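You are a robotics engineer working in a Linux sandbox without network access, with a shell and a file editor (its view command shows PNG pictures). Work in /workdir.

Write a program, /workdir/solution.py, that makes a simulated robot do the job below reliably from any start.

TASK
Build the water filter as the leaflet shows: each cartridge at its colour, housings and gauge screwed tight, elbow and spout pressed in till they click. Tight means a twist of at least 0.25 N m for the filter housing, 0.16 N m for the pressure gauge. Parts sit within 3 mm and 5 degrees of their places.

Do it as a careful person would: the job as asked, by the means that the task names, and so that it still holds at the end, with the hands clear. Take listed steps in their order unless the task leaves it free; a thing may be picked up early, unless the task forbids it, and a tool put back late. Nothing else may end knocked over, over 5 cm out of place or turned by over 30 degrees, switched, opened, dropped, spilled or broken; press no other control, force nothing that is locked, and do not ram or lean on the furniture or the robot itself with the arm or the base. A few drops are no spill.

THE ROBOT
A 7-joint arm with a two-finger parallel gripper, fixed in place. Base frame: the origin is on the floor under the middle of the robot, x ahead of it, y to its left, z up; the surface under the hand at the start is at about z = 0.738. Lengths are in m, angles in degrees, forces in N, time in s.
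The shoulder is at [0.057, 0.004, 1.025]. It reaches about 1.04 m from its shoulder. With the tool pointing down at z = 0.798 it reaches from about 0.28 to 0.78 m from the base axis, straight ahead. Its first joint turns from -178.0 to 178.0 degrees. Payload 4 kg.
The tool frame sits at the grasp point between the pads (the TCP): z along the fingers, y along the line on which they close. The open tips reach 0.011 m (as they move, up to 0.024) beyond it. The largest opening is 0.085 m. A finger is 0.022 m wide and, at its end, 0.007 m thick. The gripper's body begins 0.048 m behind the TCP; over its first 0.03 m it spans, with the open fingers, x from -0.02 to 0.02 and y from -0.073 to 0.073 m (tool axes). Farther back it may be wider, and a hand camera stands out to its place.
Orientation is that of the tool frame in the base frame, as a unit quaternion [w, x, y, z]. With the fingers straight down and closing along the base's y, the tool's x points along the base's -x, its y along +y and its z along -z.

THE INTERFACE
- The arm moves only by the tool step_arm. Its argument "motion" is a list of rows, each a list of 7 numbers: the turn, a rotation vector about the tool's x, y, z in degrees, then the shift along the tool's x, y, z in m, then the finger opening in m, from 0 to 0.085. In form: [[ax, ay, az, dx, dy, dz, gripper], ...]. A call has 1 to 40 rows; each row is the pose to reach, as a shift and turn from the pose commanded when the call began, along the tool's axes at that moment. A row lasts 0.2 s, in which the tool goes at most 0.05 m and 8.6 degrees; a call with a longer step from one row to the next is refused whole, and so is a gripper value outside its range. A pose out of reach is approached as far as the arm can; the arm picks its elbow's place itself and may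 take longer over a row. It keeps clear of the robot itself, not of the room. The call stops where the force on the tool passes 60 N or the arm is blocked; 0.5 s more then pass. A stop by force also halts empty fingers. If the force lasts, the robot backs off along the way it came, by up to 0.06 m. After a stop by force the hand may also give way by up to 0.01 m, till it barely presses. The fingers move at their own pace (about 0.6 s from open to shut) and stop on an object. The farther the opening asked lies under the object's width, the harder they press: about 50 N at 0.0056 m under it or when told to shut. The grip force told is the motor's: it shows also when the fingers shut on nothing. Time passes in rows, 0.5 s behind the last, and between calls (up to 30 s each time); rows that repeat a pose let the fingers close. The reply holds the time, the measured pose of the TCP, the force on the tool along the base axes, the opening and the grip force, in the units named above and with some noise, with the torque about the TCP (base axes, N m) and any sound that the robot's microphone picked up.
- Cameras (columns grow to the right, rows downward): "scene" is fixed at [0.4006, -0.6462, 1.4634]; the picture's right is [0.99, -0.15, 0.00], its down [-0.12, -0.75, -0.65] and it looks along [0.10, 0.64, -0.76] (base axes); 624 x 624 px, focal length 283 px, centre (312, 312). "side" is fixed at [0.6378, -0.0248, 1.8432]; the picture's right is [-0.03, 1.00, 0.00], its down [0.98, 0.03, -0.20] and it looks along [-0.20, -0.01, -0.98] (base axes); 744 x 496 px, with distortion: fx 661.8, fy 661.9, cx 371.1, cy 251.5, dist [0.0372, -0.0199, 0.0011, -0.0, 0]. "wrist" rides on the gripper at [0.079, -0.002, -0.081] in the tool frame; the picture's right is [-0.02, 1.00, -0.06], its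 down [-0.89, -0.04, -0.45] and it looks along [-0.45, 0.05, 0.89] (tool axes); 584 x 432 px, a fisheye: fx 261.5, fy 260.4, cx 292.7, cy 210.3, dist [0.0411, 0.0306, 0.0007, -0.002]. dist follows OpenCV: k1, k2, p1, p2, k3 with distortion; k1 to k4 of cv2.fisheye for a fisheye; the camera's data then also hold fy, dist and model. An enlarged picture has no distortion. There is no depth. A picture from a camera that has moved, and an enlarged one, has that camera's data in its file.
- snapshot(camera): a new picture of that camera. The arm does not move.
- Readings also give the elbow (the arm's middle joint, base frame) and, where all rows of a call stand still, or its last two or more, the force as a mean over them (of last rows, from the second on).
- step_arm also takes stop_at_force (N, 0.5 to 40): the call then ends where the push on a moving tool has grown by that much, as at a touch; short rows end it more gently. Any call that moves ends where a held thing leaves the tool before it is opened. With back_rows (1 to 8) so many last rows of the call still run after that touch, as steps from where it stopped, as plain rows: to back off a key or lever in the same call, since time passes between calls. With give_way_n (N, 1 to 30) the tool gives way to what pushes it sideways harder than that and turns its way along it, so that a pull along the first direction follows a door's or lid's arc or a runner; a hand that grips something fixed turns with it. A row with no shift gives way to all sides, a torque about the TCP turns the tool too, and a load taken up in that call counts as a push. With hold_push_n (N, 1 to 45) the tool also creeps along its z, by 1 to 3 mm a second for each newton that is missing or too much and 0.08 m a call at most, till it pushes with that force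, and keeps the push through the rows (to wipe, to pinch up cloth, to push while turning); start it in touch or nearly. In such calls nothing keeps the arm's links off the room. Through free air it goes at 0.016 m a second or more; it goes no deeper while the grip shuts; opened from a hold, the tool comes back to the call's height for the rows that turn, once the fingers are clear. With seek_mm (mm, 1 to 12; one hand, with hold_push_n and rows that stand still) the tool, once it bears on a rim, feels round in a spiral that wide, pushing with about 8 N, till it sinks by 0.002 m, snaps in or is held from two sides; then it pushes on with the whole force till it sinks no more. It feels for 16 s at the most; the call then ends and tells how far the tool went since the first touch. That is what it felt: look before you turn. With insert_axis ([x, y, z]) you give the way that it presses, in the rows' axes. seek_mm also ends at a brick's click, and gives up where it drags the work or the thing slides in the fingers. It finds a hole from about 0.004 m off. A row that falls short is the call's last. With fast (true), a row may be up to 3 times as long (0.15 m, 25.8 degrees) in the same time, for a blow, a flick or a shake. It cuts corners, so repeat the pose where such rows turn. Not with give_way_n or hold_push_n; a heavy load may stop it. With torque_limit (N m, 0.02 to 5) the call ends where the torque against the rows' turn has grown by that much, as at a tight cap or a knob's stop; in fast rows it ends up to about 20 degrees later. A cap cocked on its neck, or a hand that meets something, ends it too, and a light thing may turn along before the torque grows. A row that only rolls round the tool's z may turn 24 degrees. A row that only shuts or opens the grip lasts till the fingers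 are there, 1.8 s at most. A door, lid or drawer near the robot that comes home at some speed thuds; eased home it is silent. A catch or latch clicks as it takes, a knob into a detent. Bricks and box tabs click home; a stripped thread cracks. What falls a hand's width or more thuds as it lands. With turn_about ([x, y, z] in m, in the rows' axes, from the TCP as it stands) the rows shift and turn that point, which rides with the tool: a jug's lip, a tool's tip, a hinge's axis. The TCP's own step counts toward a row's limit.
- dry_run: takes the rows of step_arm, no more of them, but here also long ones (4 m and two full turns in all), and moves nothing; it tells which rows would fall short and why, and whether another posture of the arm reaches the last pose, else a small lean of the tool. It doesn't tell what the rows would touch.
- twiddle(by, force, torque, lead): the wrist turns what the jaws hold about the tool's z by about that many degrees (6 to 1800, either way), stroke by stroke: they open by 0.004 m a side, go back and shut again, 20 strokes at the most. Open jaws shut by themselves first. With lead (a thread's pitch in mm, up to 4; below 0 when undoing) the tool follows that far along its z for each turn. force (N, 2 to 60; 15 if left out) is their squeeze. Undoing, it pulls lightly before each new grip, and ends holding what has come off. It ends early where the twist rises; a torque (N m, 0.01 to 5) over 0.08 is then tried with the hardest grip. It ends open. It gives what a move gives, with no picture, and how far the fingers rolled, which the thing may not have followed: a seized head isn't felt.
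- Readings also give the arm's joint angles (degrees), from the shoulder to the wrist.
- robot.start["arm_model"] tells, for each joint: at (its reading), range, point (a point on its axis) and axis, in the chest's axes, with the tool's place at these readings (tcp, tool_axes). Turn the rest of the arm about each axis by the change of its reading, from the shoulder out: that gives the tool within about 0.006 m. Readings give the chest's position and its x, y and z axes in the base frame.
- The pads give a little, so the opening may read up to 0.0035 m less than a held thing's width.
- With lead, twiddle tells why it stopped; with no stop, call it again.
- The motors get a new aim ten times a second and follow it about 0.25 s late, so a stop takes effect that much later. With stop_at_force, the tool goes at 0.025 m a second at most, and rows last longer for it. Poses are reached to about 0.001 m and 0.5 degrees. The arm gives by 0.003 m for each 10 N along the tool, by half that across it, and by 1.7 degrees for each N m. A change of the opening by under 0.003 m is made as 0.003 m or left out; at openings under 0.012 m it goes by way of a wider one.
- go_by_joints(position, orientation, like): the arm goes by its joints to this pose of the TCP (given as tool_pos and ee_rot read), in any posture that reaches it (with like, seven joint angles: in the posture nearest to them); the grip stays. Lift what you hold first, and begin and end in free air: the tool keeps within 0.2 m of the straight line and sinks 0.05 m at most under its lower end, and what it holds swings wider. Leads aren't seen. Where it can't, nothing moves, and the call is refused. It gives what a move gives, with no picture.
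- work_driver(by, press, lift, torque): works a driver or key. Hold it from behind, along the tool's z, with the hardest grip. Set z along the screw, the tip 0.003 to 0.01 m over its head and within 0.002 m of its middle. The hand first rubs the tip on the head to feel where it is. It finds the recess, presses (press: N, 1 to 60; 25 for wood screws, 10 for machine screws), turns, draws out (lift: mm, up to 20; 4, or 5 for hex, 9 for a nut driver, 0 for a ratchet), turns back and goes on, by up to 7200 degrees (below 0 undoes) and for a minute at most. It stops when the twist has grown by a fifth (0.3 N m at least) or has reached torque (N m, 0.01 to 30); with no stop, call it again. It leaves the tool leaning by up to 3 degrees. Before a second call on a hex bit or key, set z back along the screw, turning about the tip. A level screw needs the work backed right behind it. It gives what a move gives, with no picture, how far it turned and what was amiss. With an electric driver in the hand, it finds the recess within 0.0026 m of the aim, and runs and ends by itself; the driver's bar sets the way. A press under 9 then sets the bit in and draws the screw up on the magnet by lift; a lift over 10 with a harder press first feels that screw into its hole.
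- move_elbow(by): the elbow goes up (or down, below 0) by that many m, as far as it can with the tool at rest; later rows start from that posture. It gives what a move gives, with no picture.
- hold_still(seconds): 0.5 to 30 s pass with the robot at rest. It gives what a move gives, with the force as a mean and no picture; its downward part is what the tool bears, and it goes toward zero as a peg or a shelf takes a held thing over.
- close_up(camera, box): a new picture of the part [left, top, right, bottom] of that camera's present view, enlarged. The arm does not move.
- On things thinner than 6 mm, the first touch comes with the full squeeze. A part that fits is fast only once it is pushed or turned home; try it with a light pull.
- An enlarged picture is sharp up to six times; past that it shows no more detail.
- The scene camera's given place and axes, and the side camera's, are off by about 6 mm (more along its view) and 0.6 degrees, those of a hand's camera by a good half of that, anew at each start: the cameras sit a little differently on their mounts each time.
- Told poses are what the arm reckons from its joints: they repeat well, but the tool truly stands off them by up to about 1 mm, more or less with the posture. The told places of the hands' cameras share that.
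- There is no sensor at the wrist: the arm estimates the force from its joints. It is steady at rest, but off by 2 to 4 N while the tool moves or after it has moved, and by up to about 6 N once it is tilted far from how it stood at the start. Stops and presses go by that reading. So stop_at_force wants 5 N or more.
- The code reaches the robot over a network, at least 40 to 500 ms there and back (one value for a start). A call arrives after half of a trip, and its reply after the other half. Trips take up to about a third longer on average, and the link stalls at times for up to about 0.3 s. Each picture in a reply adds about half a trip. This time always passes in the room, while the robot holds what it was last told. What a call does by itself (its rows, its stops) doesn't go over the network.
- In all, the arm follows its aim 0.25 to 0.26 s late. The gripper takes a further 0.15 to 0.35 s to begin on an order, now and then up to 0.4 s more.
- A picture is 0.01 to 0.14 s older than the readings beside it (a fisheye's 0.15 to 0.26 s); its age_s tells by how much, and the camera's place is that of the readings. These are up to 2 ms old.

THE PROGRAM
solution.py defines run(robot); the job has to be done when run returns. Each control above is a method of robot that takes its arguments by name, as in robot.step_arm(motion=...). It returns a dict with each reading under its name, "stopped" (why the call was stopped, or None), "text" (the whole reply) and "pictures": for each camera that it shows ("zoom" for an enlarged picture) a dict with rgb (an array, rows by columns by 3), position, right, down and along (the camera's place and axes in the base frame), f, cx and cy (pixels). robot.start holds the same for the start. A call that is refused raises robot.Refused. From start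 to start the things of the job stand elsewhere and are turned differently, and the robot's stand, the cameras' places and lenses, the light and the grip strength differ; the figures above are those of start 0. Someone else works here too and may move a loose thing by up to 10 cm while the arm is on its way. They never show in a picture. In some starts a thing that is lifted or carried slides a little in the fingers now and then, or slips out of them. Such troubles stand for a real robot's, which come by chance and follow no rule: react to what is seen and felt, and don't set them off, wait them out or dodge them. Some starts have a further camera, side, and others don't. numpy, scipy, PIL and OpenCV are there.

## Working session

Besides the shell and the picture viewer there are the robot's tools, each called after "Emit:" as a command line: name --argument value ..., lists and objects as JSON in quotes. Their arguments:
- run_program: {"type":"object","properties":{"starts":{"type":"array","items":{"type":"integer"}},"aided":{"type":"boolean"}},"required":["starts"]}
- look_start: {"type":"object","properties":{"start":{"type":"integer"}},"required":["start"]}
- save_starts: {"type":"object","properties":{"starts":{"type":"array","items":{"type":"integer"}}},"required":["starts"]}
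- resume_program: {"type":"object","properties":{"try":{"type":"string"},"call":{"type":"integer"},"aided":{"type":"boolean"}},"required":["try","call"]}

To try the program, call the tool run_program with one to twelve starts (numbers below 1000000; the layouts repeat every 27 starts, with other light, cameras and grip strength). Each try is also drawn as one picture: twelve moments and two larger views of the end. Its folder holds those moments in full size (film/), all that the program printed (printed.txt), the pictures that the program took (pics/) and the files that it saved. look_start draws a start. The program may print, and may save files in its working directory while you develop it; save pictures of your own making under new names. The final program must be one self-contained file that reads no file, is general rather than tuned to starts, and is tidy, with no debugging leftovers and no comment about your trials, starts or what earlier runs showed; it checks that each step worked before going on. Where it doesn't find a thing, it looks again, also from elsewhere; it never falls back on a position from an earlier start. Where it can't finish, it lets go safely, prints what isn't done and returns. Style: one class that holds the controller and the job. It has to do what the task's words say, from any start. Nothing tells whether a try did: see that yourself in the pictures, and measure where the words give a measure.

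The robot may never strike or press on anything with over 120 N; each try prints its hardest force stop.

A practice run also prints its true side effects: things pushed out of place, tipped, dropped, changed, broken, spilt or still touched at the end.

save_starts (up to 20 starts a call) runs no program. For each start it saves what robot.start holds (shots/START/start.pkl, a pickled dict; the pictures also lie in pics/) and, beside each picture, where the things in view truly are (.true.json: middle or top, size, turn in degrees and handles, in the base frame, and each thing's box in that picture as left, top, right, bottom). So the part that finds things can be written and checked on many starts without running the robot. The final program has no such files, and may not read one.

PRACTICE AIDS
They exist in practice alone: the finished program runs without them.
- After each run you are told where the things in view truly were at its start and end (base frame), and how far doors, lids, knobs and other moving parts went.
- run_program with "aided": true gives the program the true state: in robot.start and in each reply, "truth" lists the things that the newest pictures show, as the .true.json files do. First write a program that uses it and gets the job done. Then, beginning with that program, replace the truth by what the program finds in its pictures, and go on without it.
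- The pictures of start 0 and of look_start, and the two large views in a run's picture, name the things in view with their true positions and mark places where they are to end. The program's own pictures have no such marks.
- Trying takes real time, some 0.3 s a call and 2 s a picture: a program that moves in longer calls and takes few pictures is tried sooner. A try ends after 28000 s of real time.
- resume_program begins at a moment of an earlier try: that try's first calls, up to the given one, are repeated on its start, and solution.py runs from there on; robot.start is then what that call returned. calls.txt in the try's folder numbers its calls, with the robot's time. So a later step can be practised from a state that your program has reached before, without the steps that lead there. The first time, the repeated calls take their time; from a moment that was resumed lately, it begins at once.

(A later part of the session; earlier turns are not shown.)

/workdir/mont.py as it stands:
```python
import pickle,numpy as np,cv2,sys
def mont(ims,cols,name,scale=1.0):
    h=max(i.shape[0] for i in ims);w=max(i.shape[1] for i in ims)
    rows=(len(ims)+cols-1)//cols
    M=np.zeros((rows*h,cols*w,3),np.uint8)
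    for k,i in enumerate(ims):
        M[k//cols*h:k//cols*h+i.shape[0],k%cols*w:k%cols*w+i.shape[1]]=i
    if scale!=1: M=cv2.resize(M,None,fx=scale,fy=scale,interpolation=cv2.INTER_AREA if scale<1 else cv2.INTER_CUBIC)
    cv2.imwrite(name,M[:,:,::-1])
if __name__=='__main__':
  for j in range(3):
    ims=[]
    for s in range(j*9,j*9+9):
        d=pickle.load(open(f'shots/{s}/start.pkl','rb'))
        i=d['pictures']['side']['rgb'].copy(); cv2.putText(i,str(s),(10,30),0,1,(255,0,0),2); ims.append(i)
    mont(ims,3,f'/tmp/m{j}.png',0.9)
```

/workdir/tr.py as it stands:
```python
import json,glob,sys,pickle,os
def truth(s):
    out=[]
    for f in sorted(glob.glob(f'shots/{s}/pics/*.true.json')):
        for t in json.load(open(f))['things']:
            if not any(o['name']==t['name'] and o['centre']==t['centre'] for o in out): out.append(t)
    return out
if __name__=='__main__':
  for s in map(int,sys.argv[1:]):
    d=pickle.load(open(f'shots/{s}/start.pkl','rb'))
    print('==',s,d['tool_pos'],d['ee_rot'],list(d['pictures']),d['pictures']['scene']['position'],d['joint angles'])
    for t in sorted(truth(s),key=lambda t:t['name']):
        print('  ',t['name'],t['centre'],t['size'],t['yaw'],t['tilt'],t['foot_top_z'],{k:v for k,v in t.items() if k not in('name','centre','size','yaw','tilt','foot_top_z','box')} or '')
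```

View /tmp/a.png

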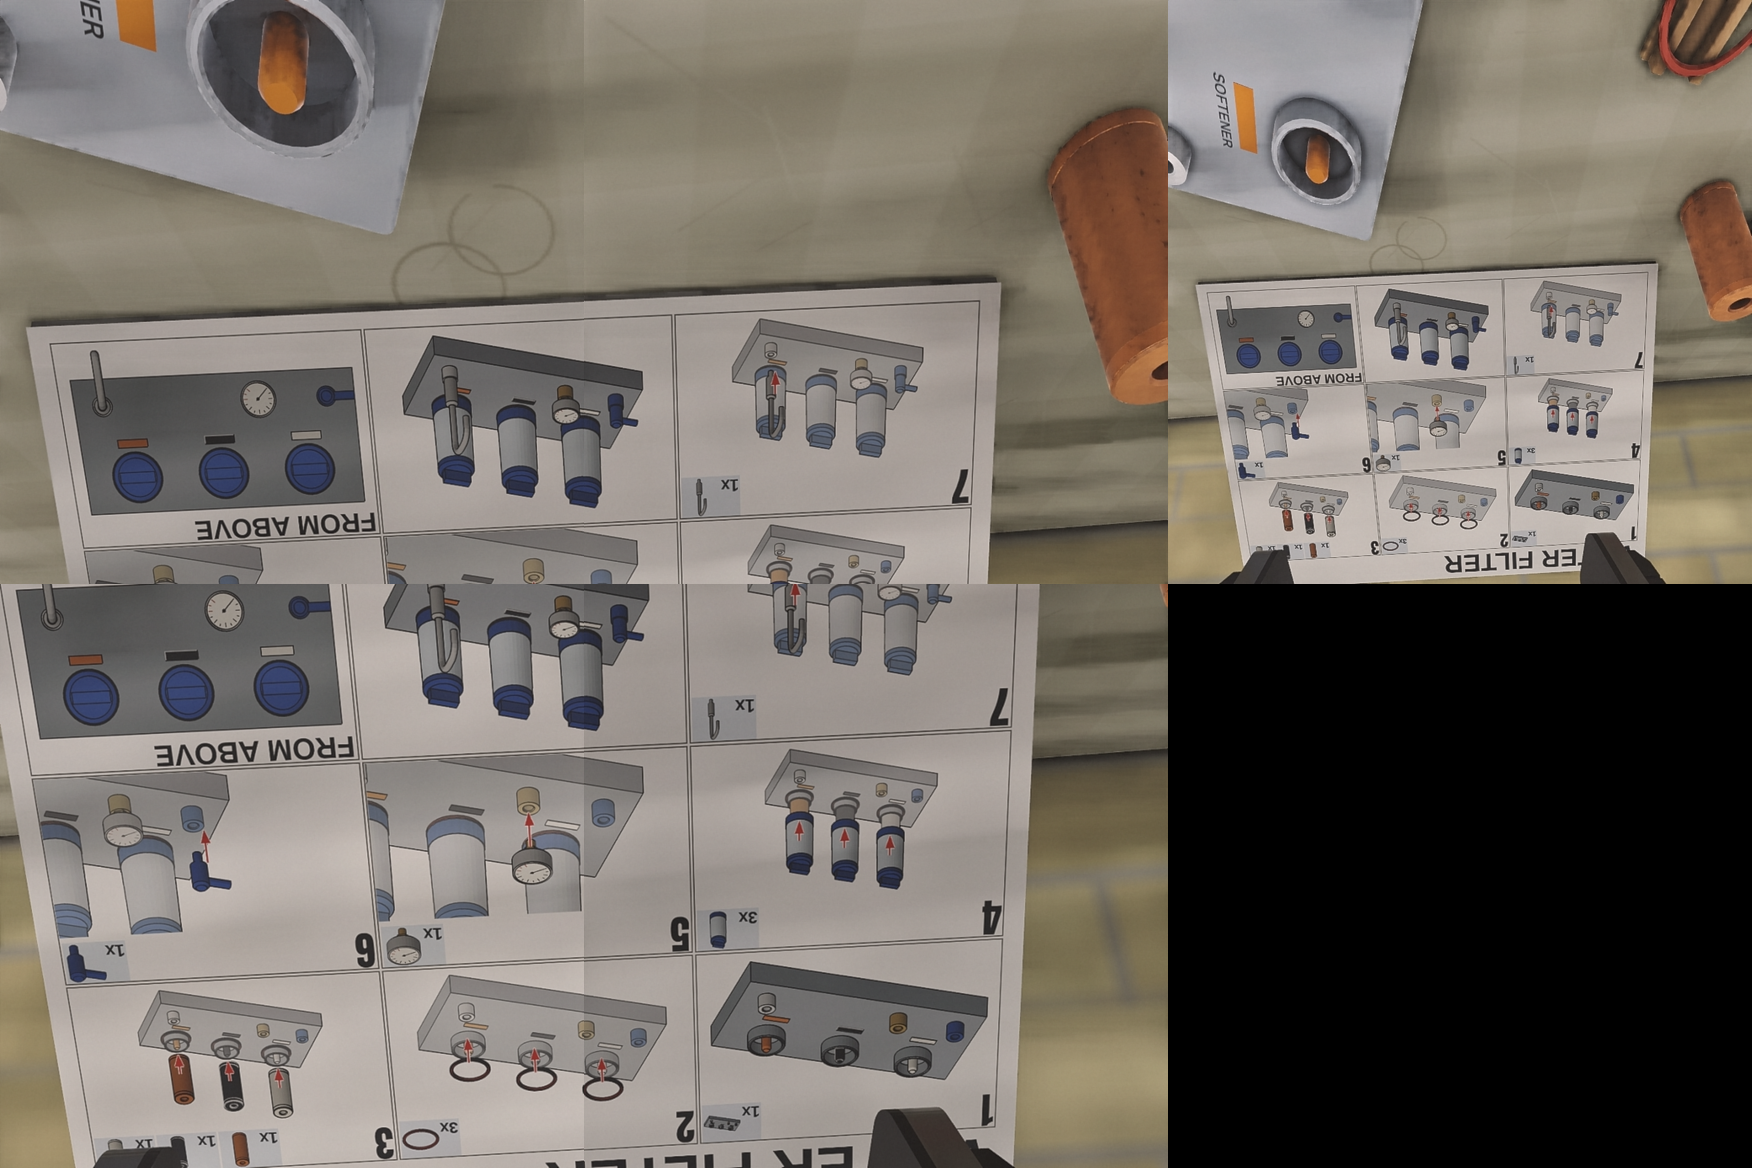

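View /tmp/b.png

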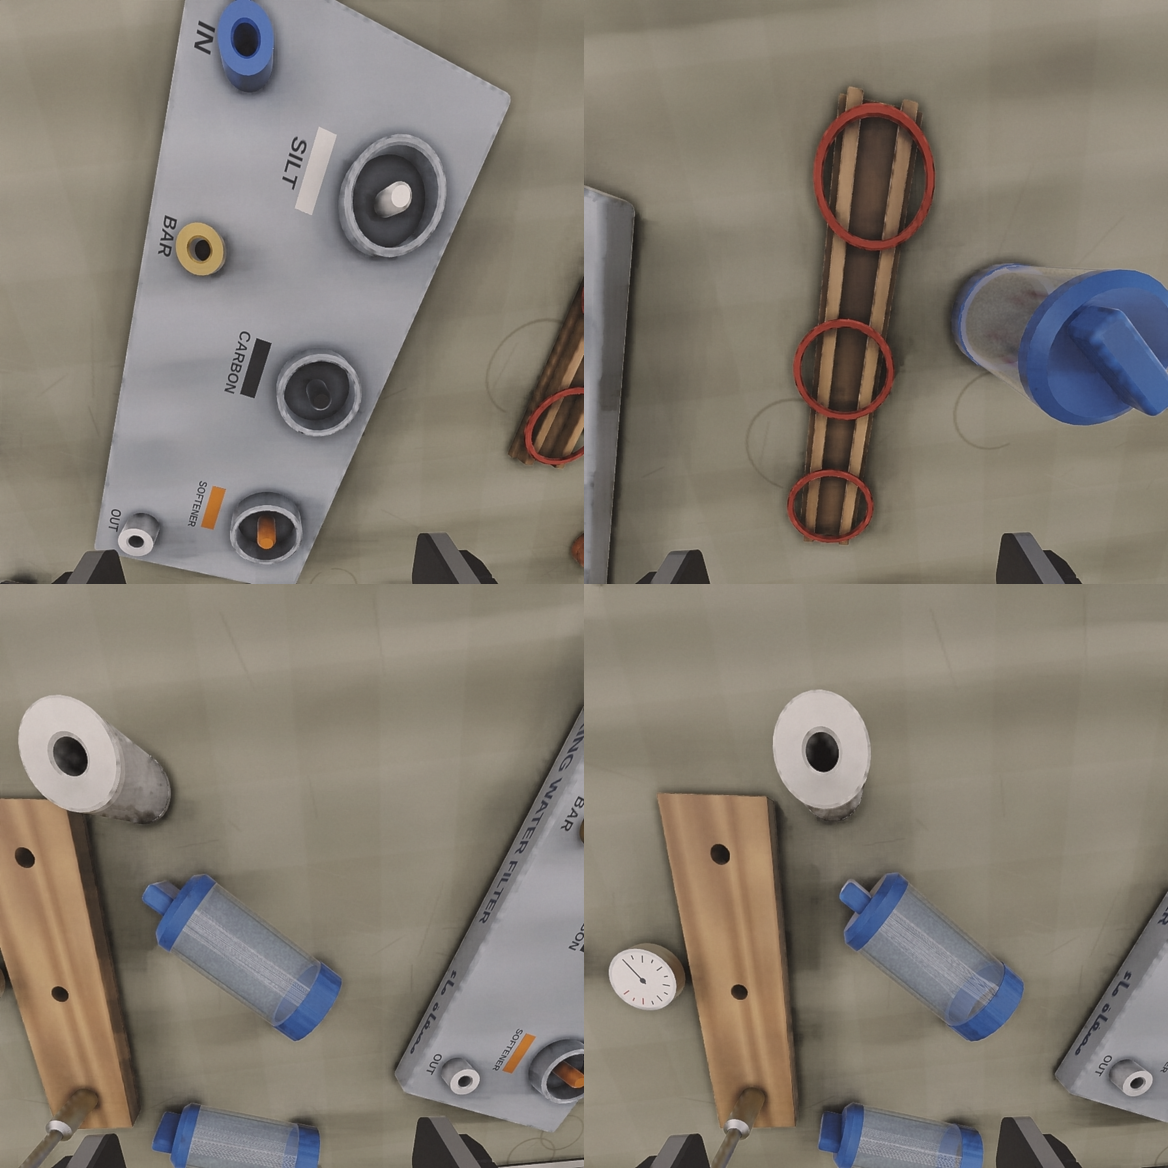

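```bash
cd /workdir && mkdir -p dev
cat > dev/kin.py <<'E'
import numpy as np, cv2, pickle, time
from scipy.spatial.transform import Rotation as Rot
def q2R(q): return Rot.from_quat([q[1],q[2],q[3],q[0]]).as_matrix()
def R2q(R):
    x,y,z,w=Rot.from_matrix(R).as_quat(); return [float(w),float(x),float(y),float(z)]
def rot(axis,deg):
    return cv2.Rodrigues(np.asarray(axis,float)*np.radians(deg))[0]
X,Y,Z=np.eye(3)
DOWN=np.diag([-1.,1,-1])
def down(yaw=0,pitch=0,roll=0): return rot(Z,yaw)@rot(Y,-pitch)@DOWN@rot(Z,roll)
class Kin:
    def __init__(s,start):
        m=start['arm_model'];A=np.array(start['chest axes']).T;c=np.array(start['chest position'])
        s.at=np.array(m['at']);s.rng=np.array(m['range']);s.pt=np.array(m['point'])@A.T+c;s.ax=np.array(m['axis'])@A.T
        s.ax/=np.linalg.norm(s.ax,axis=1)[:,None]
        s.p0=np.array(start['tool_pos']);s.R0=q2R(start['ee_rot'])
    def fk(s,q):
        R=np.eye(3);t=np.zeros(3);P=[];A=[]
        for a,p,d in zip(s.ax,s.pt,np.asarray(q)-s.at):
            P.append(R@p+t);A.append(R@a)
            r=rot(a,d);t=t+R@(p-r@p);R=R@r
        return R@s.p0+t,R@s.R0,np.array(P),np.array(A)
    def ik(s,p,R,q,w=(1,1,0.05,1,1,1,1),it=60):
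        q=np.array(q,float);W=np.array(w,float)
        for _ in range(it):
            pp,RR,P,A=s.fk(q)
            e=np.r_[p-pp,0.3*Rot.from_matrix(R@RR.T).as_rotvec()]
            if np.linalg.norm(e)<1e-4: return q
            e*=min(1,0.1/np.linalg.norm(e))
            J=np.r_[np.cross(A,pp-P).T,0.3*A.T]*W
            q=np.clip(q+np.degrees(W*(J.T@np.linalg.solve(J@J.T+1e-4*np.eye(6),e))),*s.rng.T)
        return None
E
python3 - <<'E'
import sys;sys.path.insert(0,'dev')
from kin import *
np.set_printoptions(precision=4,suppress=True,linewidth=150)
for st in (0,1,2):
    d=pickle.load(open(f'shots/{st}/start.pkl','rb'));k=Kin(d)
    p,R,P,A=k.fk(np.zeros(7));print(p,R,np.c_[P,A],sep='\n')
d=pickle.load(open(f'shots/0/start.pkl','rb'));k=Kin(d)
print(k.fk([-97.3, -41.8, -74.6, 125.6, -84.2, 45.1, -114.7])[0],k.fk([-175.5, -60.1, -89.5, 79.6, -60.5, 95.7, -102.9])[0])
for st in range(40):
    d=pickle.load(open(f'shots/{st}/start.pkl','rb'));w=d['pictures']['wrist'];R=q2R(d['ee_rot'])
    print(st,d['joint angles'],d['chest position'],R.T@w['along'],R.T@w['right'],w['cx'],w['cy'])
E
```

```text
[0.0599 0.001  2.0698]
[[-1.      0.0007  0.0002]
 [-0.0007 -1.     -0.0002]
 [ 0.0002 -0.0002  1.    ]]
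[[ 0.0601 -0.0002  0.8965  0.      0.      1.    ]
 [ 0.0601 -0.0056  1.0249 -0.0003  1.      0.    ]
 [ 0.0601 -0.0119  1.2353 -0.      0.     -1.    ]
 [ 0.0601 -0.0056  1.4457 -0.0004  1.     -0.0001]
 [ 0.0602  0.0009  1.6542  0.     -0.     -1.    ]
 [ 0.0602  0.0011  1.7601 -0.0004  1.     -0.    ]
 [ 0.0601  0.0012  1.9275  0.0001 -0.0001 -1.    ]]
[0.0598 0.0013 2.0693]
[[-1.     -0.0001 -0.0001]
 [ 0.0001 -1.      0.0003]
 [-0.0001  0.0003  1.    ]]
[[ 0.0599 -0.0001  0.8964  0.      0.      1.    ]
 [ 0.0599 -0.0055  1.0248 -0.      1.      0.    ]
 [ 0.0599 -0.0119  1.2352  0.      0.     -1.    ]
 [ 0.0598 -0.0055  1.4455 -0.      1.     -0.0001]
 [ 0.0597  0.0009  1.6539  0.     -0.0001 -1.    ]
 [ 0.0598  0.0011  1.7599 -0.0001  1.     -0.    ]
 [ 0.0597  0.0013  1.9273  0.     -0.0001 -1.    ]]
[0.0602 0.0011 2.0697]
[[-1.     -0.001   0.0003]
 [ 0.001  -1.     -0.0004]
 [ 0.0003 -0.0004  1.    ]]
[[ 0.0596  0.0001  0.8965  0.      0.      1.    ]
 [ 0.0596 -0.0053  1.0249  0.0002  1.      0.    ]
 [ 0.0596 -0.0117  1.2353  0.      0.     -1.    ]
 [ 0.0596 -0.0053  1.4457  0.0003  1.      0.0001]
 [ 0.0596  0.001   1.6541  0.0001  0.0002 -1.    ]
 [ 0.0596  0.0011  1.76    0.0004  1.      0.0001]
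 [ 0.0597  0.0013  1.9275  0.      0.0001 -1.    ]]
[0.5298 0.0858 1.0199] [ 0.5009 -0.2631  0.9444]
0 [-141.3, -42.6, -87.6, 87.4, -42.6, 93.5, -128.8] [0.0001, -0.0002, 1.0249] [-0.448   0.0509  0.8926] [-0.0171  0.9977 -0.0655] 292.7 210.3
1 [54.8, 17.0, 0.1, 90.5, 0.0, 72.5, 125.2] [-0.0001, -0.0001, 1.0248] [-0.4611 -0.017   0.8872] [-0.0061  0.9999  0.016 ] 287.6 216.3
2 [-33.0, 29.0, -63.6, 85.0, 26.0, 82.1, 148.6] [-0.0004, 0.0001, 1.0249] [-0.4916 -0.0211  0.8706] [0.0095 0.9995 0.0297] 280.3 219.2
3 [74.1, 19.4, 0.1, 85.4, 0.0, 75.2, 105.9] [-0.0, 0.0002, 1.0246] [-0.3818  0.0668  0.9218] [ 0.0895  0.9953 -0.0351] 297.5 209.7
4 [-27.2, 28.1, -66.0, 78.0, 25.4, 89.7, 143.9] [0.0, 0.0, 1.0248] [-0.4599  0.0309  0.8875] [-0.0567  0.9964 -0.0641] 279.2 206.7
5 [-45.2, 38.0, -91.2, 83.9, 38.2, 95.4, 138.0] [-0.0001, 0.0001, 1.0249] [-0.484   0.0175  0.875 ] [ 0.0153  0.9998 -0.0115] 287.2 215.7
6 [30.7, 23.2, -12.9, 83.0, 5.2, 74.4, 136.1] [-0.0, 0.0001, 1.0248] [-0.4911  0.0306  0.8706] [0.0651 0.9979 0.0016] 296.3 216.0
7 [16.1, 19.5, -26.0, 80.7, 8.5, 81.8, 138.0] [0.0001, -0.0001, 1.0248] [-0.4945 -0.0039  0.8692] [0.015  0.9998 0.013 ] 291.3 215.8
8 [63.3, 16.9, -0.3, 85.2, 0.1, 77.8, 116.5] [0.0002, -0.0002, 1.0248] [-0.4605  0.0107  0.8875] [-0.0276  0.9994 -0.0263] 297.5 227.6
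9 [-12.8, 27.4, 32.3, 76.1, -14.4, 80.5, -135.5] [-0.0001, -0.0001, 1.0247] [-0.4703  0.0121  0.8825] [-0.0674  0.9965 -0.0496] 287.0 206.1
10 [-2.2, 19.7, -39.0, 94.6, 13.0, 70.3, 140.4] [-0.0, 0.0, 1.0247] [-0.3635  0.019   0.9313] [ 0.0425  0.9991 -0.0038] 290.7 225.4
11 [52.6, 16.9, -1.3, 87.9, 0.4, 75.2, 126.0] [0.0, 0.0001, 1.0248] [-0.4058 -0.0636  0.9118] [-0.0127  0.9979  0.064 ] 287.1 221.4
12 [11.9, 29.5, 43.9, 81.1, -20.4, 77.5, -147.4] [0.0, -0.0001, 1.0247] [-0.3499 -0.0123  0.9367] [0.0531 0.998  0.0329] 287.7 210.6
13 [47.9, 21.9, -5.6, 85.3, 2.1, 72.8, 126.2] [0.0, -0.0, 1.0248] [-0.3781  0.0026  0.9257] [-0.0436  0.9988 -0.0206] 291.4 219.6
14 [121.6, -44.1, 81.1, 92.3, 43.6, 94.5, 140.3] [0.0001, -0.0001, 1.0249] [-0.4328 -0.0105  0.9014] [-0.044   0.999  -0.0095] 299.0 205.8
15 [41.0, 16.0, -4.1, 91.2, 1.3, 72.9, 134.6] [0.0, -0.0, 1.0249] [-0.4389 -0.0262  0.8982] [0.0645 0.9961 0.0607] 303.4 212.1
16 [-22.9, 26.9, 21.5, 77.5, -9.7, 77.4, -135.5] [-0.0, 0.0001, 1.0248] [-0.4358  0.0201  0.8998] [ 0.0241  0.9996 -0.0106] 289.5 215.7
17 [35.9, 14.9, -8.4, 86.5, 2.2, 78.7, 135.4] [-0.0001, 0.0001, 1.0248] [-0.3845 -0.0625  0.921 ] [-0.0355  0.998   0.0529] 297.8 208.1
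18 [44.3, 20.4, -0.8, 83.4, 0.3, 76.3, 134.9] [-0.0001, -0.0, 1.0246] [-0.3912  0.0214  0.92  ] [ 0.038   0.9992 -0.0071] 291.8 208.9
19 [1.9, 12.8, 21.6, 88.9, -4.8, 79.2, -159.9] [-0.0, 0.0002, 1.0249] [-0.4782  0.0252  0.8779] [ 0.0434  0.9991 -0.005 ] 290.0 221.3
20 [-42.0, 43.3, -79.3, 87.5, 42.6, 84.5, 141.7] [0.0, 0.0, 1.0248] [-0.3615  0.0199  0.9322] [0.0847 0.9964 0.0115] 297.6 220.0
21 [40.1, 17.9, -4.4, 81.2, 1.4, 80.9, 135.5] [0.0002, 0.0, 1.0248] [-0.4385 -0.0514  0.8973] [-0.0704  0.9973  0.0227] 274.5 209.3
22 [-22.2, 26.3, 24.6, 72.1, -10.7, 83.8, -134.3] [-0.0, -0.0002, 1.025] [-0.4983  0.0529  0.8654] [ 0.0082  0.9984 -0.0564] 287.3 217.9
23 [-30.4, 24.6, -65.3, 87.9, 22.4, 82.0, 143.9] [-0.0002, 0.0001, 1.025] [-0.3843  0.0256  0.9229] [-0.0715  0.9958 -0.0574] 282.5 212.0
24 [5.8, 31.3, -33.0, 79.6, 17.1, 74.0, 140.4] [-0.0001, 0.0001, 1.0249] [-0.4069 -0.0589  0.9116] [-0.074   0.9968  0.0314] 297.9 214.5
25 [-14.0, 24.3, 26.9, 87.7, -11.4, 70.7, -137.4] [0.0002, -0.0, 1.0249] [-0.4603  0.0639  0.8855] [ 0.1024  0.9946 -0.0185] 298.2 203.0
26 [34.9, 16.2, -8.8, 92.4, 2.6, 71.5, 135.7] [0.0002, -0.0001, 1.025] [-0.4591 -0.0262  0.888 ] [0.0105 0.9993 0.0349] 309.5 211.0
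27 [8.6, 24.2, 44.6, 80.6, -16.9, 81.9, -144.1] [-0.0002, 0.0002, 1.0249] [-0.4313 -0.0139  0.9021] [0.0483 0.9981 0.0384] 297.3 203.9
28 [26.7, 21.3, -13.8, 73.8, 5.0, 85.5, 139.9] [-0.0001, 0.0001, 1.025] [-0.4128 -0.0282  0.9104] [-0.1006  0.9948 -0.0148] 285.3 219.4
29 [7.0, 30.8, 40.1, 79.8, -19.8, 76.5, -146.3] [0.0001, -0.0001, 1.0249] [-0.4592  0.0688  0.8857] [ 0.0275  0.9976 -0.0632] 301.3 215.5
30 [-36.0, 28.8, -79.5, 83.9, 28.3, 90.3, 138.1] [-0.0, -0.0, 1.0245] [-0.497  -0.0549  0.866 ] [-0.0567  0.9979  0.0307] 297.8 217.5
31 [65.4, 17.0, -0.8, 83.5, 0.2, 79.4, 113.8] [0.0001, 0.0001, 1.0249] [-0.4847  0.0205  0.8744] [-0.0455  0.9978 -0.0486] 282.1 207.7
32 [-45.5, 38.2, -91.4, 84.0, 38.4, 95.5, 138.2] [-0.0, -0.0002, 1.0248] [-0.4089 -0.0476  0.9113] [-0.0885  0.996   0.0123] 308.2 216.0
33 [125.0, -44.1, 80.8, 91.9, 43.6, 94.9, 137.0] [0.0001, 0.0002, 1.025] [-0.3895  0.0292  0.9206] [0.1004 0.9949 0.0109] 294.0 217.6
34 [35.7, 33.3, -7.6, 68.6, 4.2, 78.4, 137.1] [-0.0001, -0.0, 1.0249] [-0.4473 -0.0186  0.8942] [-0.0868  0.996  -0.0227] 290.3 222.9
35 [52.7, 21.9, -0.9, 87.1, 0.3, 71.1, 126.3] [0.0001, 0.0001, 1.0248] [-0.4645  0.0529  0.8841] [ 0.1126  0.9936 -0.0003] 282.8 219.2
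36 [39.9, 26.8, -3.2, 80.3, 1.5, 72.8, 136.7] [0.0001, -0.0001, 1.0248] [-0.3664 -0.0136  0.9303] [0.0098 0.9998 0.0185] 285.9 217.9
37 [8.5, 12.0, 23.1, 82.9, -4.7, 86.0, -165.5] [0.0001, 0.0, 1.0246] [-0.3656  0.0663  0.9285] [ 0.1056  0.994  -0.0294] 290.0 206.3
38 [-21.7, 35.5, -55.5, 76.5, 28.9, 82.5, 147.8] [0.0, -0.0001, 1.0246] [-0.3565 -0.0206  0.9341] [-0.007   0.9998  0.0193] 286.7 225.5
39 [-30.3, 24.5, -65.4, 87.6, 22.4, 82.3, 143.8] [-0.0001, -0.0, 1.0249] [-0.4809 -0.0188  0.8765] [-0.0432  0.9991 -0.0023] 282.4 221.8
```

```bash
cd /workdir && cat >> dev/kin.py <<'E'
def aim(heading=0,lean=0,roll=0): return rot(Z,heading)@rot(Y,-lean)@np.diag([1.,-1,-1])@rot(Z,roll)
def srs(p,R,psis=(0,),S=np.array([.06,0,1.025]),L1=.4208,L2=.3144,L3=.3097):
    W=p-L3*R[:,2];d=np.linalg.norm(W-S);c4=(d*d-L1*L1-L2*L2)/(2*L1*L2)
    if abs(c4)>1: return []
    q4=np.degrees(np.arccos(c4));n=(W-S)/d;a=(d*d+L1*L1-L2*L2)/(2*d);h=np.sqrt(L1*L1-a*a)
    up=Z-n*n[2];up/=np.linalg.norm(up);out=[]
    for psi in psis:
        E=S+a*n+h*(rot(n,psi)@up);u=(E-S)/L1;f=(W-E)/L2
        for s2 in(1,-1):
            q1=np.degrees(np.arctan2(s2*u[1],s2*u[0]));q2=s2*np.degrees(np.arccos(u[2]))
            A=rot(Z,q1)@rot(Y,q2);g=A.T@f;q3=np.degrees(np.arctan2(g[1],g[0]))
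            B=(A@rot(Z,q3)@rot(Y,q4)).T@R@np.diag([-1.,-1,1])
            for s6 in(1,-1):
                out.append([q1,q2,-q3,q4,-np.degrees(np.arctan2(s6*B[1,2],s6*B[0,2])),s6*np.degrees(np.arccos(B[2,2])),-np.degrees(np.arctan2(s6*B[2,1],-s6*B[2,0]))])
    return np.array(out)
class Ctl:
    def __init__(s,robot):
        s.robot=robot;s.r=robot.start;s.g=0.085
        s.rng=np.array([[-175.0, 175.0], [-126.0, 126.0], [-175.0, 175.0], [2.0, 145.0], [-175.0, 175.0], [-117.0, 117.0], [-175.0, 175.0]]);s.pics=[];s.truth=robot.start.get('truth')
    p=property(lambda s:np.array(s.r['tool_pos']));R=property(lambda s:q2R(s.r['ee_rot']));q=property(lambda s:np.array(s.r['joint angles']))
    def log(s,tag):
        r=s.r;print(tag,{k:v for k,v in r.items() if k not in('text','truth','pictures','chest axes','chest position','elbow',"joints allow a turn about the tool's z of",'arm_model') and v is not None})
    def jump(s,p,R):
        p=np.array(p,float);Q=srs(p,R,(0,-25,25,-50,50))
        Q=[q for q in Q if np.all(q>s.rng[:,0]+4) and np.all(q<s.rng[:,1]-4)]
        if not Q: print('no ik',p);return False
        q=min(Q,key=lambda q:abs(q[2])+.3*abs(q[4])+.1*abs(q[6]))
        try: s.r=s.robot.go_by_joints(position=p.tolist(),orientation=R2q(R),like=q.tolist())
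        except s.robot.Refused as e: print('refused',e,q,s.q);return False
        s.want=q;return True
    def rel(s,dp,rv=(0,0,0),g=None,step=0.04,still=0,turn=8,**kw):
        if g is not None: s.g=g
        dp=np.array(dp,float);rv=np.array(rv,float)
        n=min(40-still,int(max(np.linalg.norm(dp)/step,np.linalg.norm(rv)/turn,0))+1)
        s.r=s.robot.step_arm(motion=[[*map(float,rv*min(k,n)/n),*map(float,dp*min(k,n)/n),float(s.g)] for k in range(1,n+1+still)],**kw)
        return s.r
    def move(s,p,R=None,**kw):
        R=s.R if R is None else R
        return s.rel(s.R.T@(np.array(p)-s.p),Rot.from_matrix(s.R.T@R).as_rotvec(degrees=True),**kw)
    def snap(s,cam='wrist',box=None,tag=''):
        r=s.robot.snapshot(camera=cam) if box is None else s.robot.close_up(camera=cam,box=[int(b) for b in box])
        v=dict(next(iter(r['pictures'].values())));v.update(tag=tag,cam=cam,reply={k:w for k,w in r.items() if k!='pictures'},p=s.p,R=s.R,gap=s.r['finger_gap'])
        s.pics.append(v);return v
    def zoom(s,cam,P,half,tag=''):
        c=s.robot.start['pictures'][cam]
        if cam=='wrist':
            R0=q2R(s.robot.start['ee_rot']);P=R0@(s.R.T@(np.array(P)-s.p))+s.robot.start['tool_pos']
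        d=np.array([c['right'],c['down'],c['along']])@(np.array(P)-c['position']);xy=d[:2]/d[2]
        if cam=='wrist': r=np.linalg.norm(xy)+1e-9;t=np.arctan(r);xy=xy/r*t*(1+c['dist'][0]*t*t+c['dist'][1]*t**4)
        u,v=c['f']*xy+[c['cx'],c['cy']];h=c['f']*half/np.linalg.norm(d);H,W=c['rgb'].shape[:2]
        return s.snap(cam,[max(u-h,0),max(v-h,0),min(u+h,W),min(v+h,H)],tag)
    def save(s): pickle.dump(s.pics,open('mypics.pkl','wb'))
    def t(s,name): return [t for t in s.truth if name in t['name']]
    def look(s,P,heading,lean,dist,roll=0):
        R=aim(heading,lean,roll);return s.jump(np.array(P)-R@(np.array([.08,0,-.083])+dist*np.array([-.55,0,.835])),R)
E
cat > dev/e1.py <<'E'
def run(robot):
    np.set_printoptions(precision=4,suppress=True,linewidth=150)
    c=Ctl(robot)
    try:
        c.move([.4,0,1.15])
        for h in (0,90,-90):
            if c.jump([.4,0,1.15],aim(h)): c.log('flip');print(c.want);break
        tgt=np.array([.5,-.3,1.15])
        c.jump(tgt,aim(0,0));c.log('j');print(c.want)
        for i in range(3):
            c.move(tgt,aim(0,0));print(c.p-tgt,Rot.from_matrix(c.R@aim(0,0).T).as_rotvec(degrees=True),c.r['time_s'])
        c.r=robot.hold_still(seconds=1);c.log('still')
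        sc=robot.start['pictures']['scene']['position']
        for roll in (0,90):
          for g in (0.085,0.02):
            c.jump([.65,-.3,1.25],aim(0,90,roll-30 if 0 else roll+31));c.rel([0,0,0],g=g,still=3)
            c.zoom('scene',c.p-.12*c.R[:,2],.17,'hand')
        c.jump([.5,0,1.1],aim(0,20))
        for g in (0.085,0.04,0):
            c.rel([0,0,0],g=g,still=3);v=c.snap(tag='fingers');print(v['reply'].keys(),v['reply']['text'])
        c.rel([0,0,0],g=.085)
        B=np.array(c.t('base')[0]['centre'])
        for h,l in ((0,33),(90,20),(-90,20),(150,5),(-150,5),(0,65),(60,60),(-60,60)):
            if c.look(B,h,l,.34): 
                print(c.q-c.want,c.r['time_s']);c.r=robot.hold_still(seconds=.5);c.zoom('wrist',B,.17,'base')
        for name,hs,d,half in (('gauge',((-90,75),(-30,80),(0,33)),.22,.04),('elbow',((-90,75),(-30,80),(0,33)),.22,.04),('spout',((-10,85),(-60,70),(0,33)),.26,.1),('housing',((20,80),(80,80),(0,33)),.28,.09),('white',((-60,80),),.25,.08)):
            P=np.array(c.t(name)[0]['centre'])
            for h,l in hs:
                c.move([*c.p[:2],1.0])
                if c.look(P+[0,0,.12],h,l,d):
                    c.move(c.p-[0,0,.12],still=2);c.zoom('wrist',P,half,name)
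    finally: c.save()
E
cat dev/kin.py dev/e1.py > solution.py
```

```text
(no output)
```

Emit:
run_program --starts '[0]' --aided true

```text
start 0: the program ran to its end; ended at 273 s after 91 calls; force stops 0; side effects: none; picture: runs/004_start0/film.png
truly, at the start (base frame, m): filter base middle [0.476, 0.026, 0.767], turned -20.0 degrees; sealing ring middle [0.348, 0.266, 0.757], turned 108.0 degrees; white cartridge middle [0.389, -0.271, 0.787], turned -59.0 degrees; sealing ring middle [0.436, 0.247, 0.757], turned 91.0 degrees; black cartridge middle [0.66, 0.372, 0.787], turned -175.0 degrees; sealing ring middle [0.526, 0.233, 0.757], turned 61.0 degrees; orange cartridge middle [0.645, 0.305, 0.787], turned 153.0 degrees; filter housing middle [0.412, 0.338, 0.802], turned -134.0 degrees; filter housing middle [0.484, -0.216, 0.765], turned -129.0 degrees; filter housing middle [0.644, -0.232, 0.765], turned -108.0 degrees; pressure gauge middle [0.495, -0.392, 0.757], turned -14.0 degrees; inlet elbow middle [0.481, -0.473, 0.745], turned 135.0 degrees; swan-neck spout middle [0.591, -0.371, 0.823], turned -2.0 degrees; fitting block middle [0.508, -0.339, 0.751], turned -92.0 degrees; leaflet middle [0.804, 0.086, 0.871], turned -88.0 degrees; seal rest middle [0.436, 0.249, 0.746], turned -100.0 degrees
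truly, at the end (base frame, m): filter base middle [0.476, 0.026, 0.767], turned -20.0 degrees; sealing ring middle [0.348, 0.266, 0.757], turned 108.0 degrees; white cartridge middle [0.389, -0.271, 0.787], turned -59.0 degrees; sealing ring middle [0.436, 0.247, 0.757], turned 91.0 degrees; black cartridge middle [0.66, 0.372, 0.787], turned -175.0 degrees; sealing ring middle [0.526, 0.233, 0.757], turned 61.0 degrees; orange cartridge middle [0.645, 0.305, 0.787], turned 153.0 degrees; filter housing middle [0.412, 0.338, 0.802], turned -134.0 degrees; filter housing middle [0.484, -0.216, 0.765], turned -129.0 degrees; filter housing middle [0.644, -0.232, 0.765], turned -108.0 degrees; pressure gauge middle [0.495, -0.392, 0.757], turned -14.0 degrees; inlet elbow middle [0.481, -0.473, 0.745], turned 135.0 degrees; swan-neck spout middle [0.591, -0.371, 0.823], turned -2.0 degrees; seal rest middle [0.436, 0.249, 0.746], turned -100.0 degrees; plastic jug middle [0.755, 0.513, 0.813], turned -104.0 degrees
flip {'time_s': 9.2, 'tool_pos': [0.3999, 0.0003, 1.1494], 'ee_rot': [0.0, 1.0, 0.0, -0.001], 'force': [0.4, -0.2, 1.4], 'torque': [-0.07, 0.16, 0.02], 'finger_gap': 0.0852, 'grip_force': 0.1, 'joint angles': [-7.9, 3.9, -8.5, 83.6, 0.6, 92.7, -0.6]}
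[ 0.      3.5347 -0.     83.7853 -0.     92.68   -0.    ]
j {'time_s': 12.1, 'tool_pos': [0.4997, -0.3005, 1.1496], 'ee_rot': [-0.001, 1.0, -0.001, 0.0], 'force': [-0.8, 0.1, 1.7], 'torque': [-0.02, -0.06, 0.0], 'finger_gap': 0.0852, 'grip_force': 0.1, 'joint angles': [-34.9, 33.1, -0.8, 41.8, 0.4, 105.2, 34.1]}
[-34.2869  32.957   -0.      41.9972  -0.     105.0458  34.2869]
[0.0001 0.0009 0.001 ] [ 0.1146  0.     -0.1146] 13.1
[-0.0002 -0.0006 -0.0005] [-0.3438  0.1146  0.3438] 14.0
[ 0.0001  0.0003 -0.0002] [ 0.1146  0.     -0.1146] 14.9
still {'time_s': 16.6, 'tool_pos': [0.5001, -0.2997, 1.1497], 'ee_rot': [-0.001, 1.0, -0.001, 0.0], 'force': [0.0, -0.2, 0.6], 'mean force': [-0.04, -0.17, 0.6], 'torque': [0.0, -0.02, -0.03], 'finger_gap': 0.0852, 'grip_force': 0.0, 'joint angles': [-34.8, 33.0, -0.8, 42.0, 0.4, 105.0, 34.1]}
dict_keys(['stopped', 'text', 'taken', 'truth']) taken
dict_keys(['stopped', 'text', 'taken', 'truth']) taken
dict_keys(['stopped', 'text', 'taken', 'truth']) taken
[-7.5157  0.2208 -7.1    -0.4195 -1.1733  0.3236  1.2335] 64.3
[-1.006   0.     -1.4    -0.0345  0.6666 -0.2636 -0.5915] 72.7
[-0.0281  0.0796  0.4    -0.1552 -0.2791  0.0685  0.9016] 86.0
[-3.6497  0.0295 -4.4     0.0898  1.0588 -0.2514 -1.3064] 101.2
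[ 2.298  -0.119   3.2     0.1603 -0.8117 -0.0652  1.3663] 118.4
no ik [0.3391 0.026  0.9489]
[-0.2113 -0.0963 -0.2    -0.0084  0.2332 -0.1508 -0.4205] 136.1
[ 0.8358  0.1541  1.5    -0.1428 -0.3392 -0.5081  0.6087] 153.5
no ik [ 0.4153 -0.346   0.9349]
no ik [0.2845 0.2916 1.0211]
no ik [ 0.3321 -0.1724  0.9855]
```

```bash
cd /workdir; d=$(ls -d runs/* | tail -1); echo $d; ls $d; cut -c1-600 $d/printed.txt
```

```text
runs/004_start0
calls.txt
film
film.png
mypics.pkl
pics
printed.txt
solution.py
flip {'time_s': 9.2, 'tool_pos': [0.3999, 0.0003, 1.1494], 'ee_rot': [0.0, 1.0, 0.0, -0.001], 'force': [0.4, -0.2, 1.4], 'torque': [-0.07, 0.16, 0.02], 'finger_gap': 0.0852, 'grip_force': 0.1, 'joint angles': [-7.9, 3.9, -8.5, 83.6, 0.6, 92.7, -0.6]}
[ 0.      3.5347 -0.     83.7853 -0.     92.68   -0.    ]
j {'time_s': 12.1, 'tool_pos': [0.4997, -0.3005, 1.1496], 'ee_rot': [-0.001, 1.0, -0.001, 0.0], 'force': [-0.8, 0.1, 1.7], 'torque': [-0.02, -0.06, 0.0], 'finger_gap': 0.0852, 'grip_force': 0.1, 'joint angles': [-34.9, 33.1, -0.8, 41.8, 0.4, 105.2, 34.1]}
[-34.2869  32.957   -0.      41.9972  -0.     105.0458  34.2869]
[0.0001 0.0009 0.001 ] [ 0.1146  0.     -0.1146] 13.1
[-0.0002 -0.0006 -0.0005] [-0.3438  0.1146  0.3438] 14.0
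[ 0.0001  0.0003 -0.0002] [ 0.1146  0.     -0.1146] 14.9
still {'time_s': 16.6, 'tool_pos': [0.5001, -0.2997, 1.1497], 'ee_rot': [-0.001, 1.0, -0.001, 0.0], 'force': [0.0, -0.2, 0.6], 'mean force': [-0.04, -0.17, 0.6], 'torque': [0.0, -0.02, -0.03], 'finger_gap': 0.0852, 'grip_force': 0.0, 'joint angles': [-34.8, 33.0, -0.8, 42.0, 0.4, 105.0, 34.1]}
dict_keys(['stopped', 'text', 'taken', 'truth']) taken
dict_keys(['stopped', 'text', 'taken', 'truth']) taken
dict_keys(['stopped', 'text', 'taken', 'truth']) taken
[-7.5157  0.2208 -7.1    -0.4195 -1.1733  0.3236  1.2335] 64.3
[-1.006   0.     -1.4    -0.0345  0.6666 -0.2636 -0.5915] 72.7
[-0.0281  0.0796  0.4    -0.1552 -0.2791  0.0685  0.9016] 86.0
[-3.6497  0.0295 -4.4     0.0898  1.0588 -0.2514 -1.3064] 101.2
[ 2.298  -0.119   3.2     0.1603 -0.8117 -0.0652  1.3663] 118.4
no ik [0.3391 0.026  0.9489]
[-0.2113 -0.0963 -0.2    -0.0084  0.2332 -0.1508 -0.4205] 136.1
[ 0.8358  0.1541  1.5    -0.1428 -0.3392 -0.5081  0.6087] 153.5
no ik [ 0.4153 -0.346   0.9349]
no ik [0.2845 0.2916 1.0211]
no ik [ 0.3321 -0.1724  0.9855]
```

```bash
cd /workdir && cat runs/004_start0/calls.txt | head -40 | tr '\n' ';'; python3 - <<'E'
from mont import mont
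import pickle
P=pickle.load(open('runs/004_start0/mypics.pkl','rb'))
print([(i,p['tag'],p['rgb'].shape[:2],p['f']) for i,p in enumerate(P)])
mont([p['rgb'] for p in P if p['tag'] in('hand','fingers')],4,'/tmp/a.png',.8)
mont([p['rgb'] for p in P if p['tag'] in('base',)],4,'/tmp/b.png',.85)
mont([p['rgb'] for p in P if p['tag'] not in('hand','fingers','base')],4,'/tmp/c.png',.85)
E
```

```text
1 1.5 s step_arm;2 9.2 s go_by_joints;3 12.1 s go_by_joints;4 13.1 s step_arm;5 14.0 s step_arm;6 14.9 s step_arm;7 16.6 s hold_still;8 25.7 s go_by_joints;9 27.2 s step_arm;10 27.5 s close_up;11 28.6 s go_by_joints;12 30.7 s step_arm;13 30.9 s close_up;14 36.4 s go_by_joints;15 38.8 s step_arm;16 39.0 s close_up;17 40.2 s go_by_joints;18 42.5 s step_arm;19 42.7 s close_up;20 52.3 s go_by_joints;21 54.4 s step_arm;22 54.6 s snapshot;23 56.9 s step_arm;24 57.1 s snapshot;25 59.3 s step_arm;26 59.5 s snapshot;27 61.3 s step_arm;28 64.3 s go_by_joints;29 65.5 s hold_still;30 65.7 s close_up;31 72.7 s go_by_joints;32 74.0 s hold_still;33 74.2 s close_up;34 86.0 s go_by_joints;35 87.3 s hold_still;36 87.5 s close_up;37 101.2 s go_by_joints;38 102.4 s hold_still;39 102.6 s close_up;40 118.4 s go_by_joints;[(0, 'hand', (624, 624), 782.5), (1, 'hand', (624, 624), 782.5), (2, 'hand', (624, 624), 782.5), (3, 'hand', (624, 624), 782.5), (4, 'fingers', (432, 584), 261.5), (5, 'fingers', (432, 584), 261.5), (6, 'fingers', (432, 584), 261.5), (7, 'base', (584, 584), 476.4), (8, 'base', (584, 584), 475.6), (9, 'base', (584, 584), 475.5), (10, 'base', (584, 584), 476.4), (11, 'base', (584, 584), 475.6), (12, 'base', (584, 584), 476.4), (13, 'base', (584, 584), 477.7), (14, 'gauge', (584, 584), 1526.9), (15, 'gauge', (584, 584), 1532.7), (16, 'elbow', (584, 584), 1526.9), (17, 'elbow', (584, 584),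 1532.7), (18, 'elbow', (584, 584), 1526.9), (19, 'spout', (584, 584), 664.9), (20, 'spout', (584, 584), 668.5), (21, 'spout', (584, 584), 664.9), (22, 'housing', (584, 584), 822.7), (23, 'housing', (584, 584), 819.4)]
```

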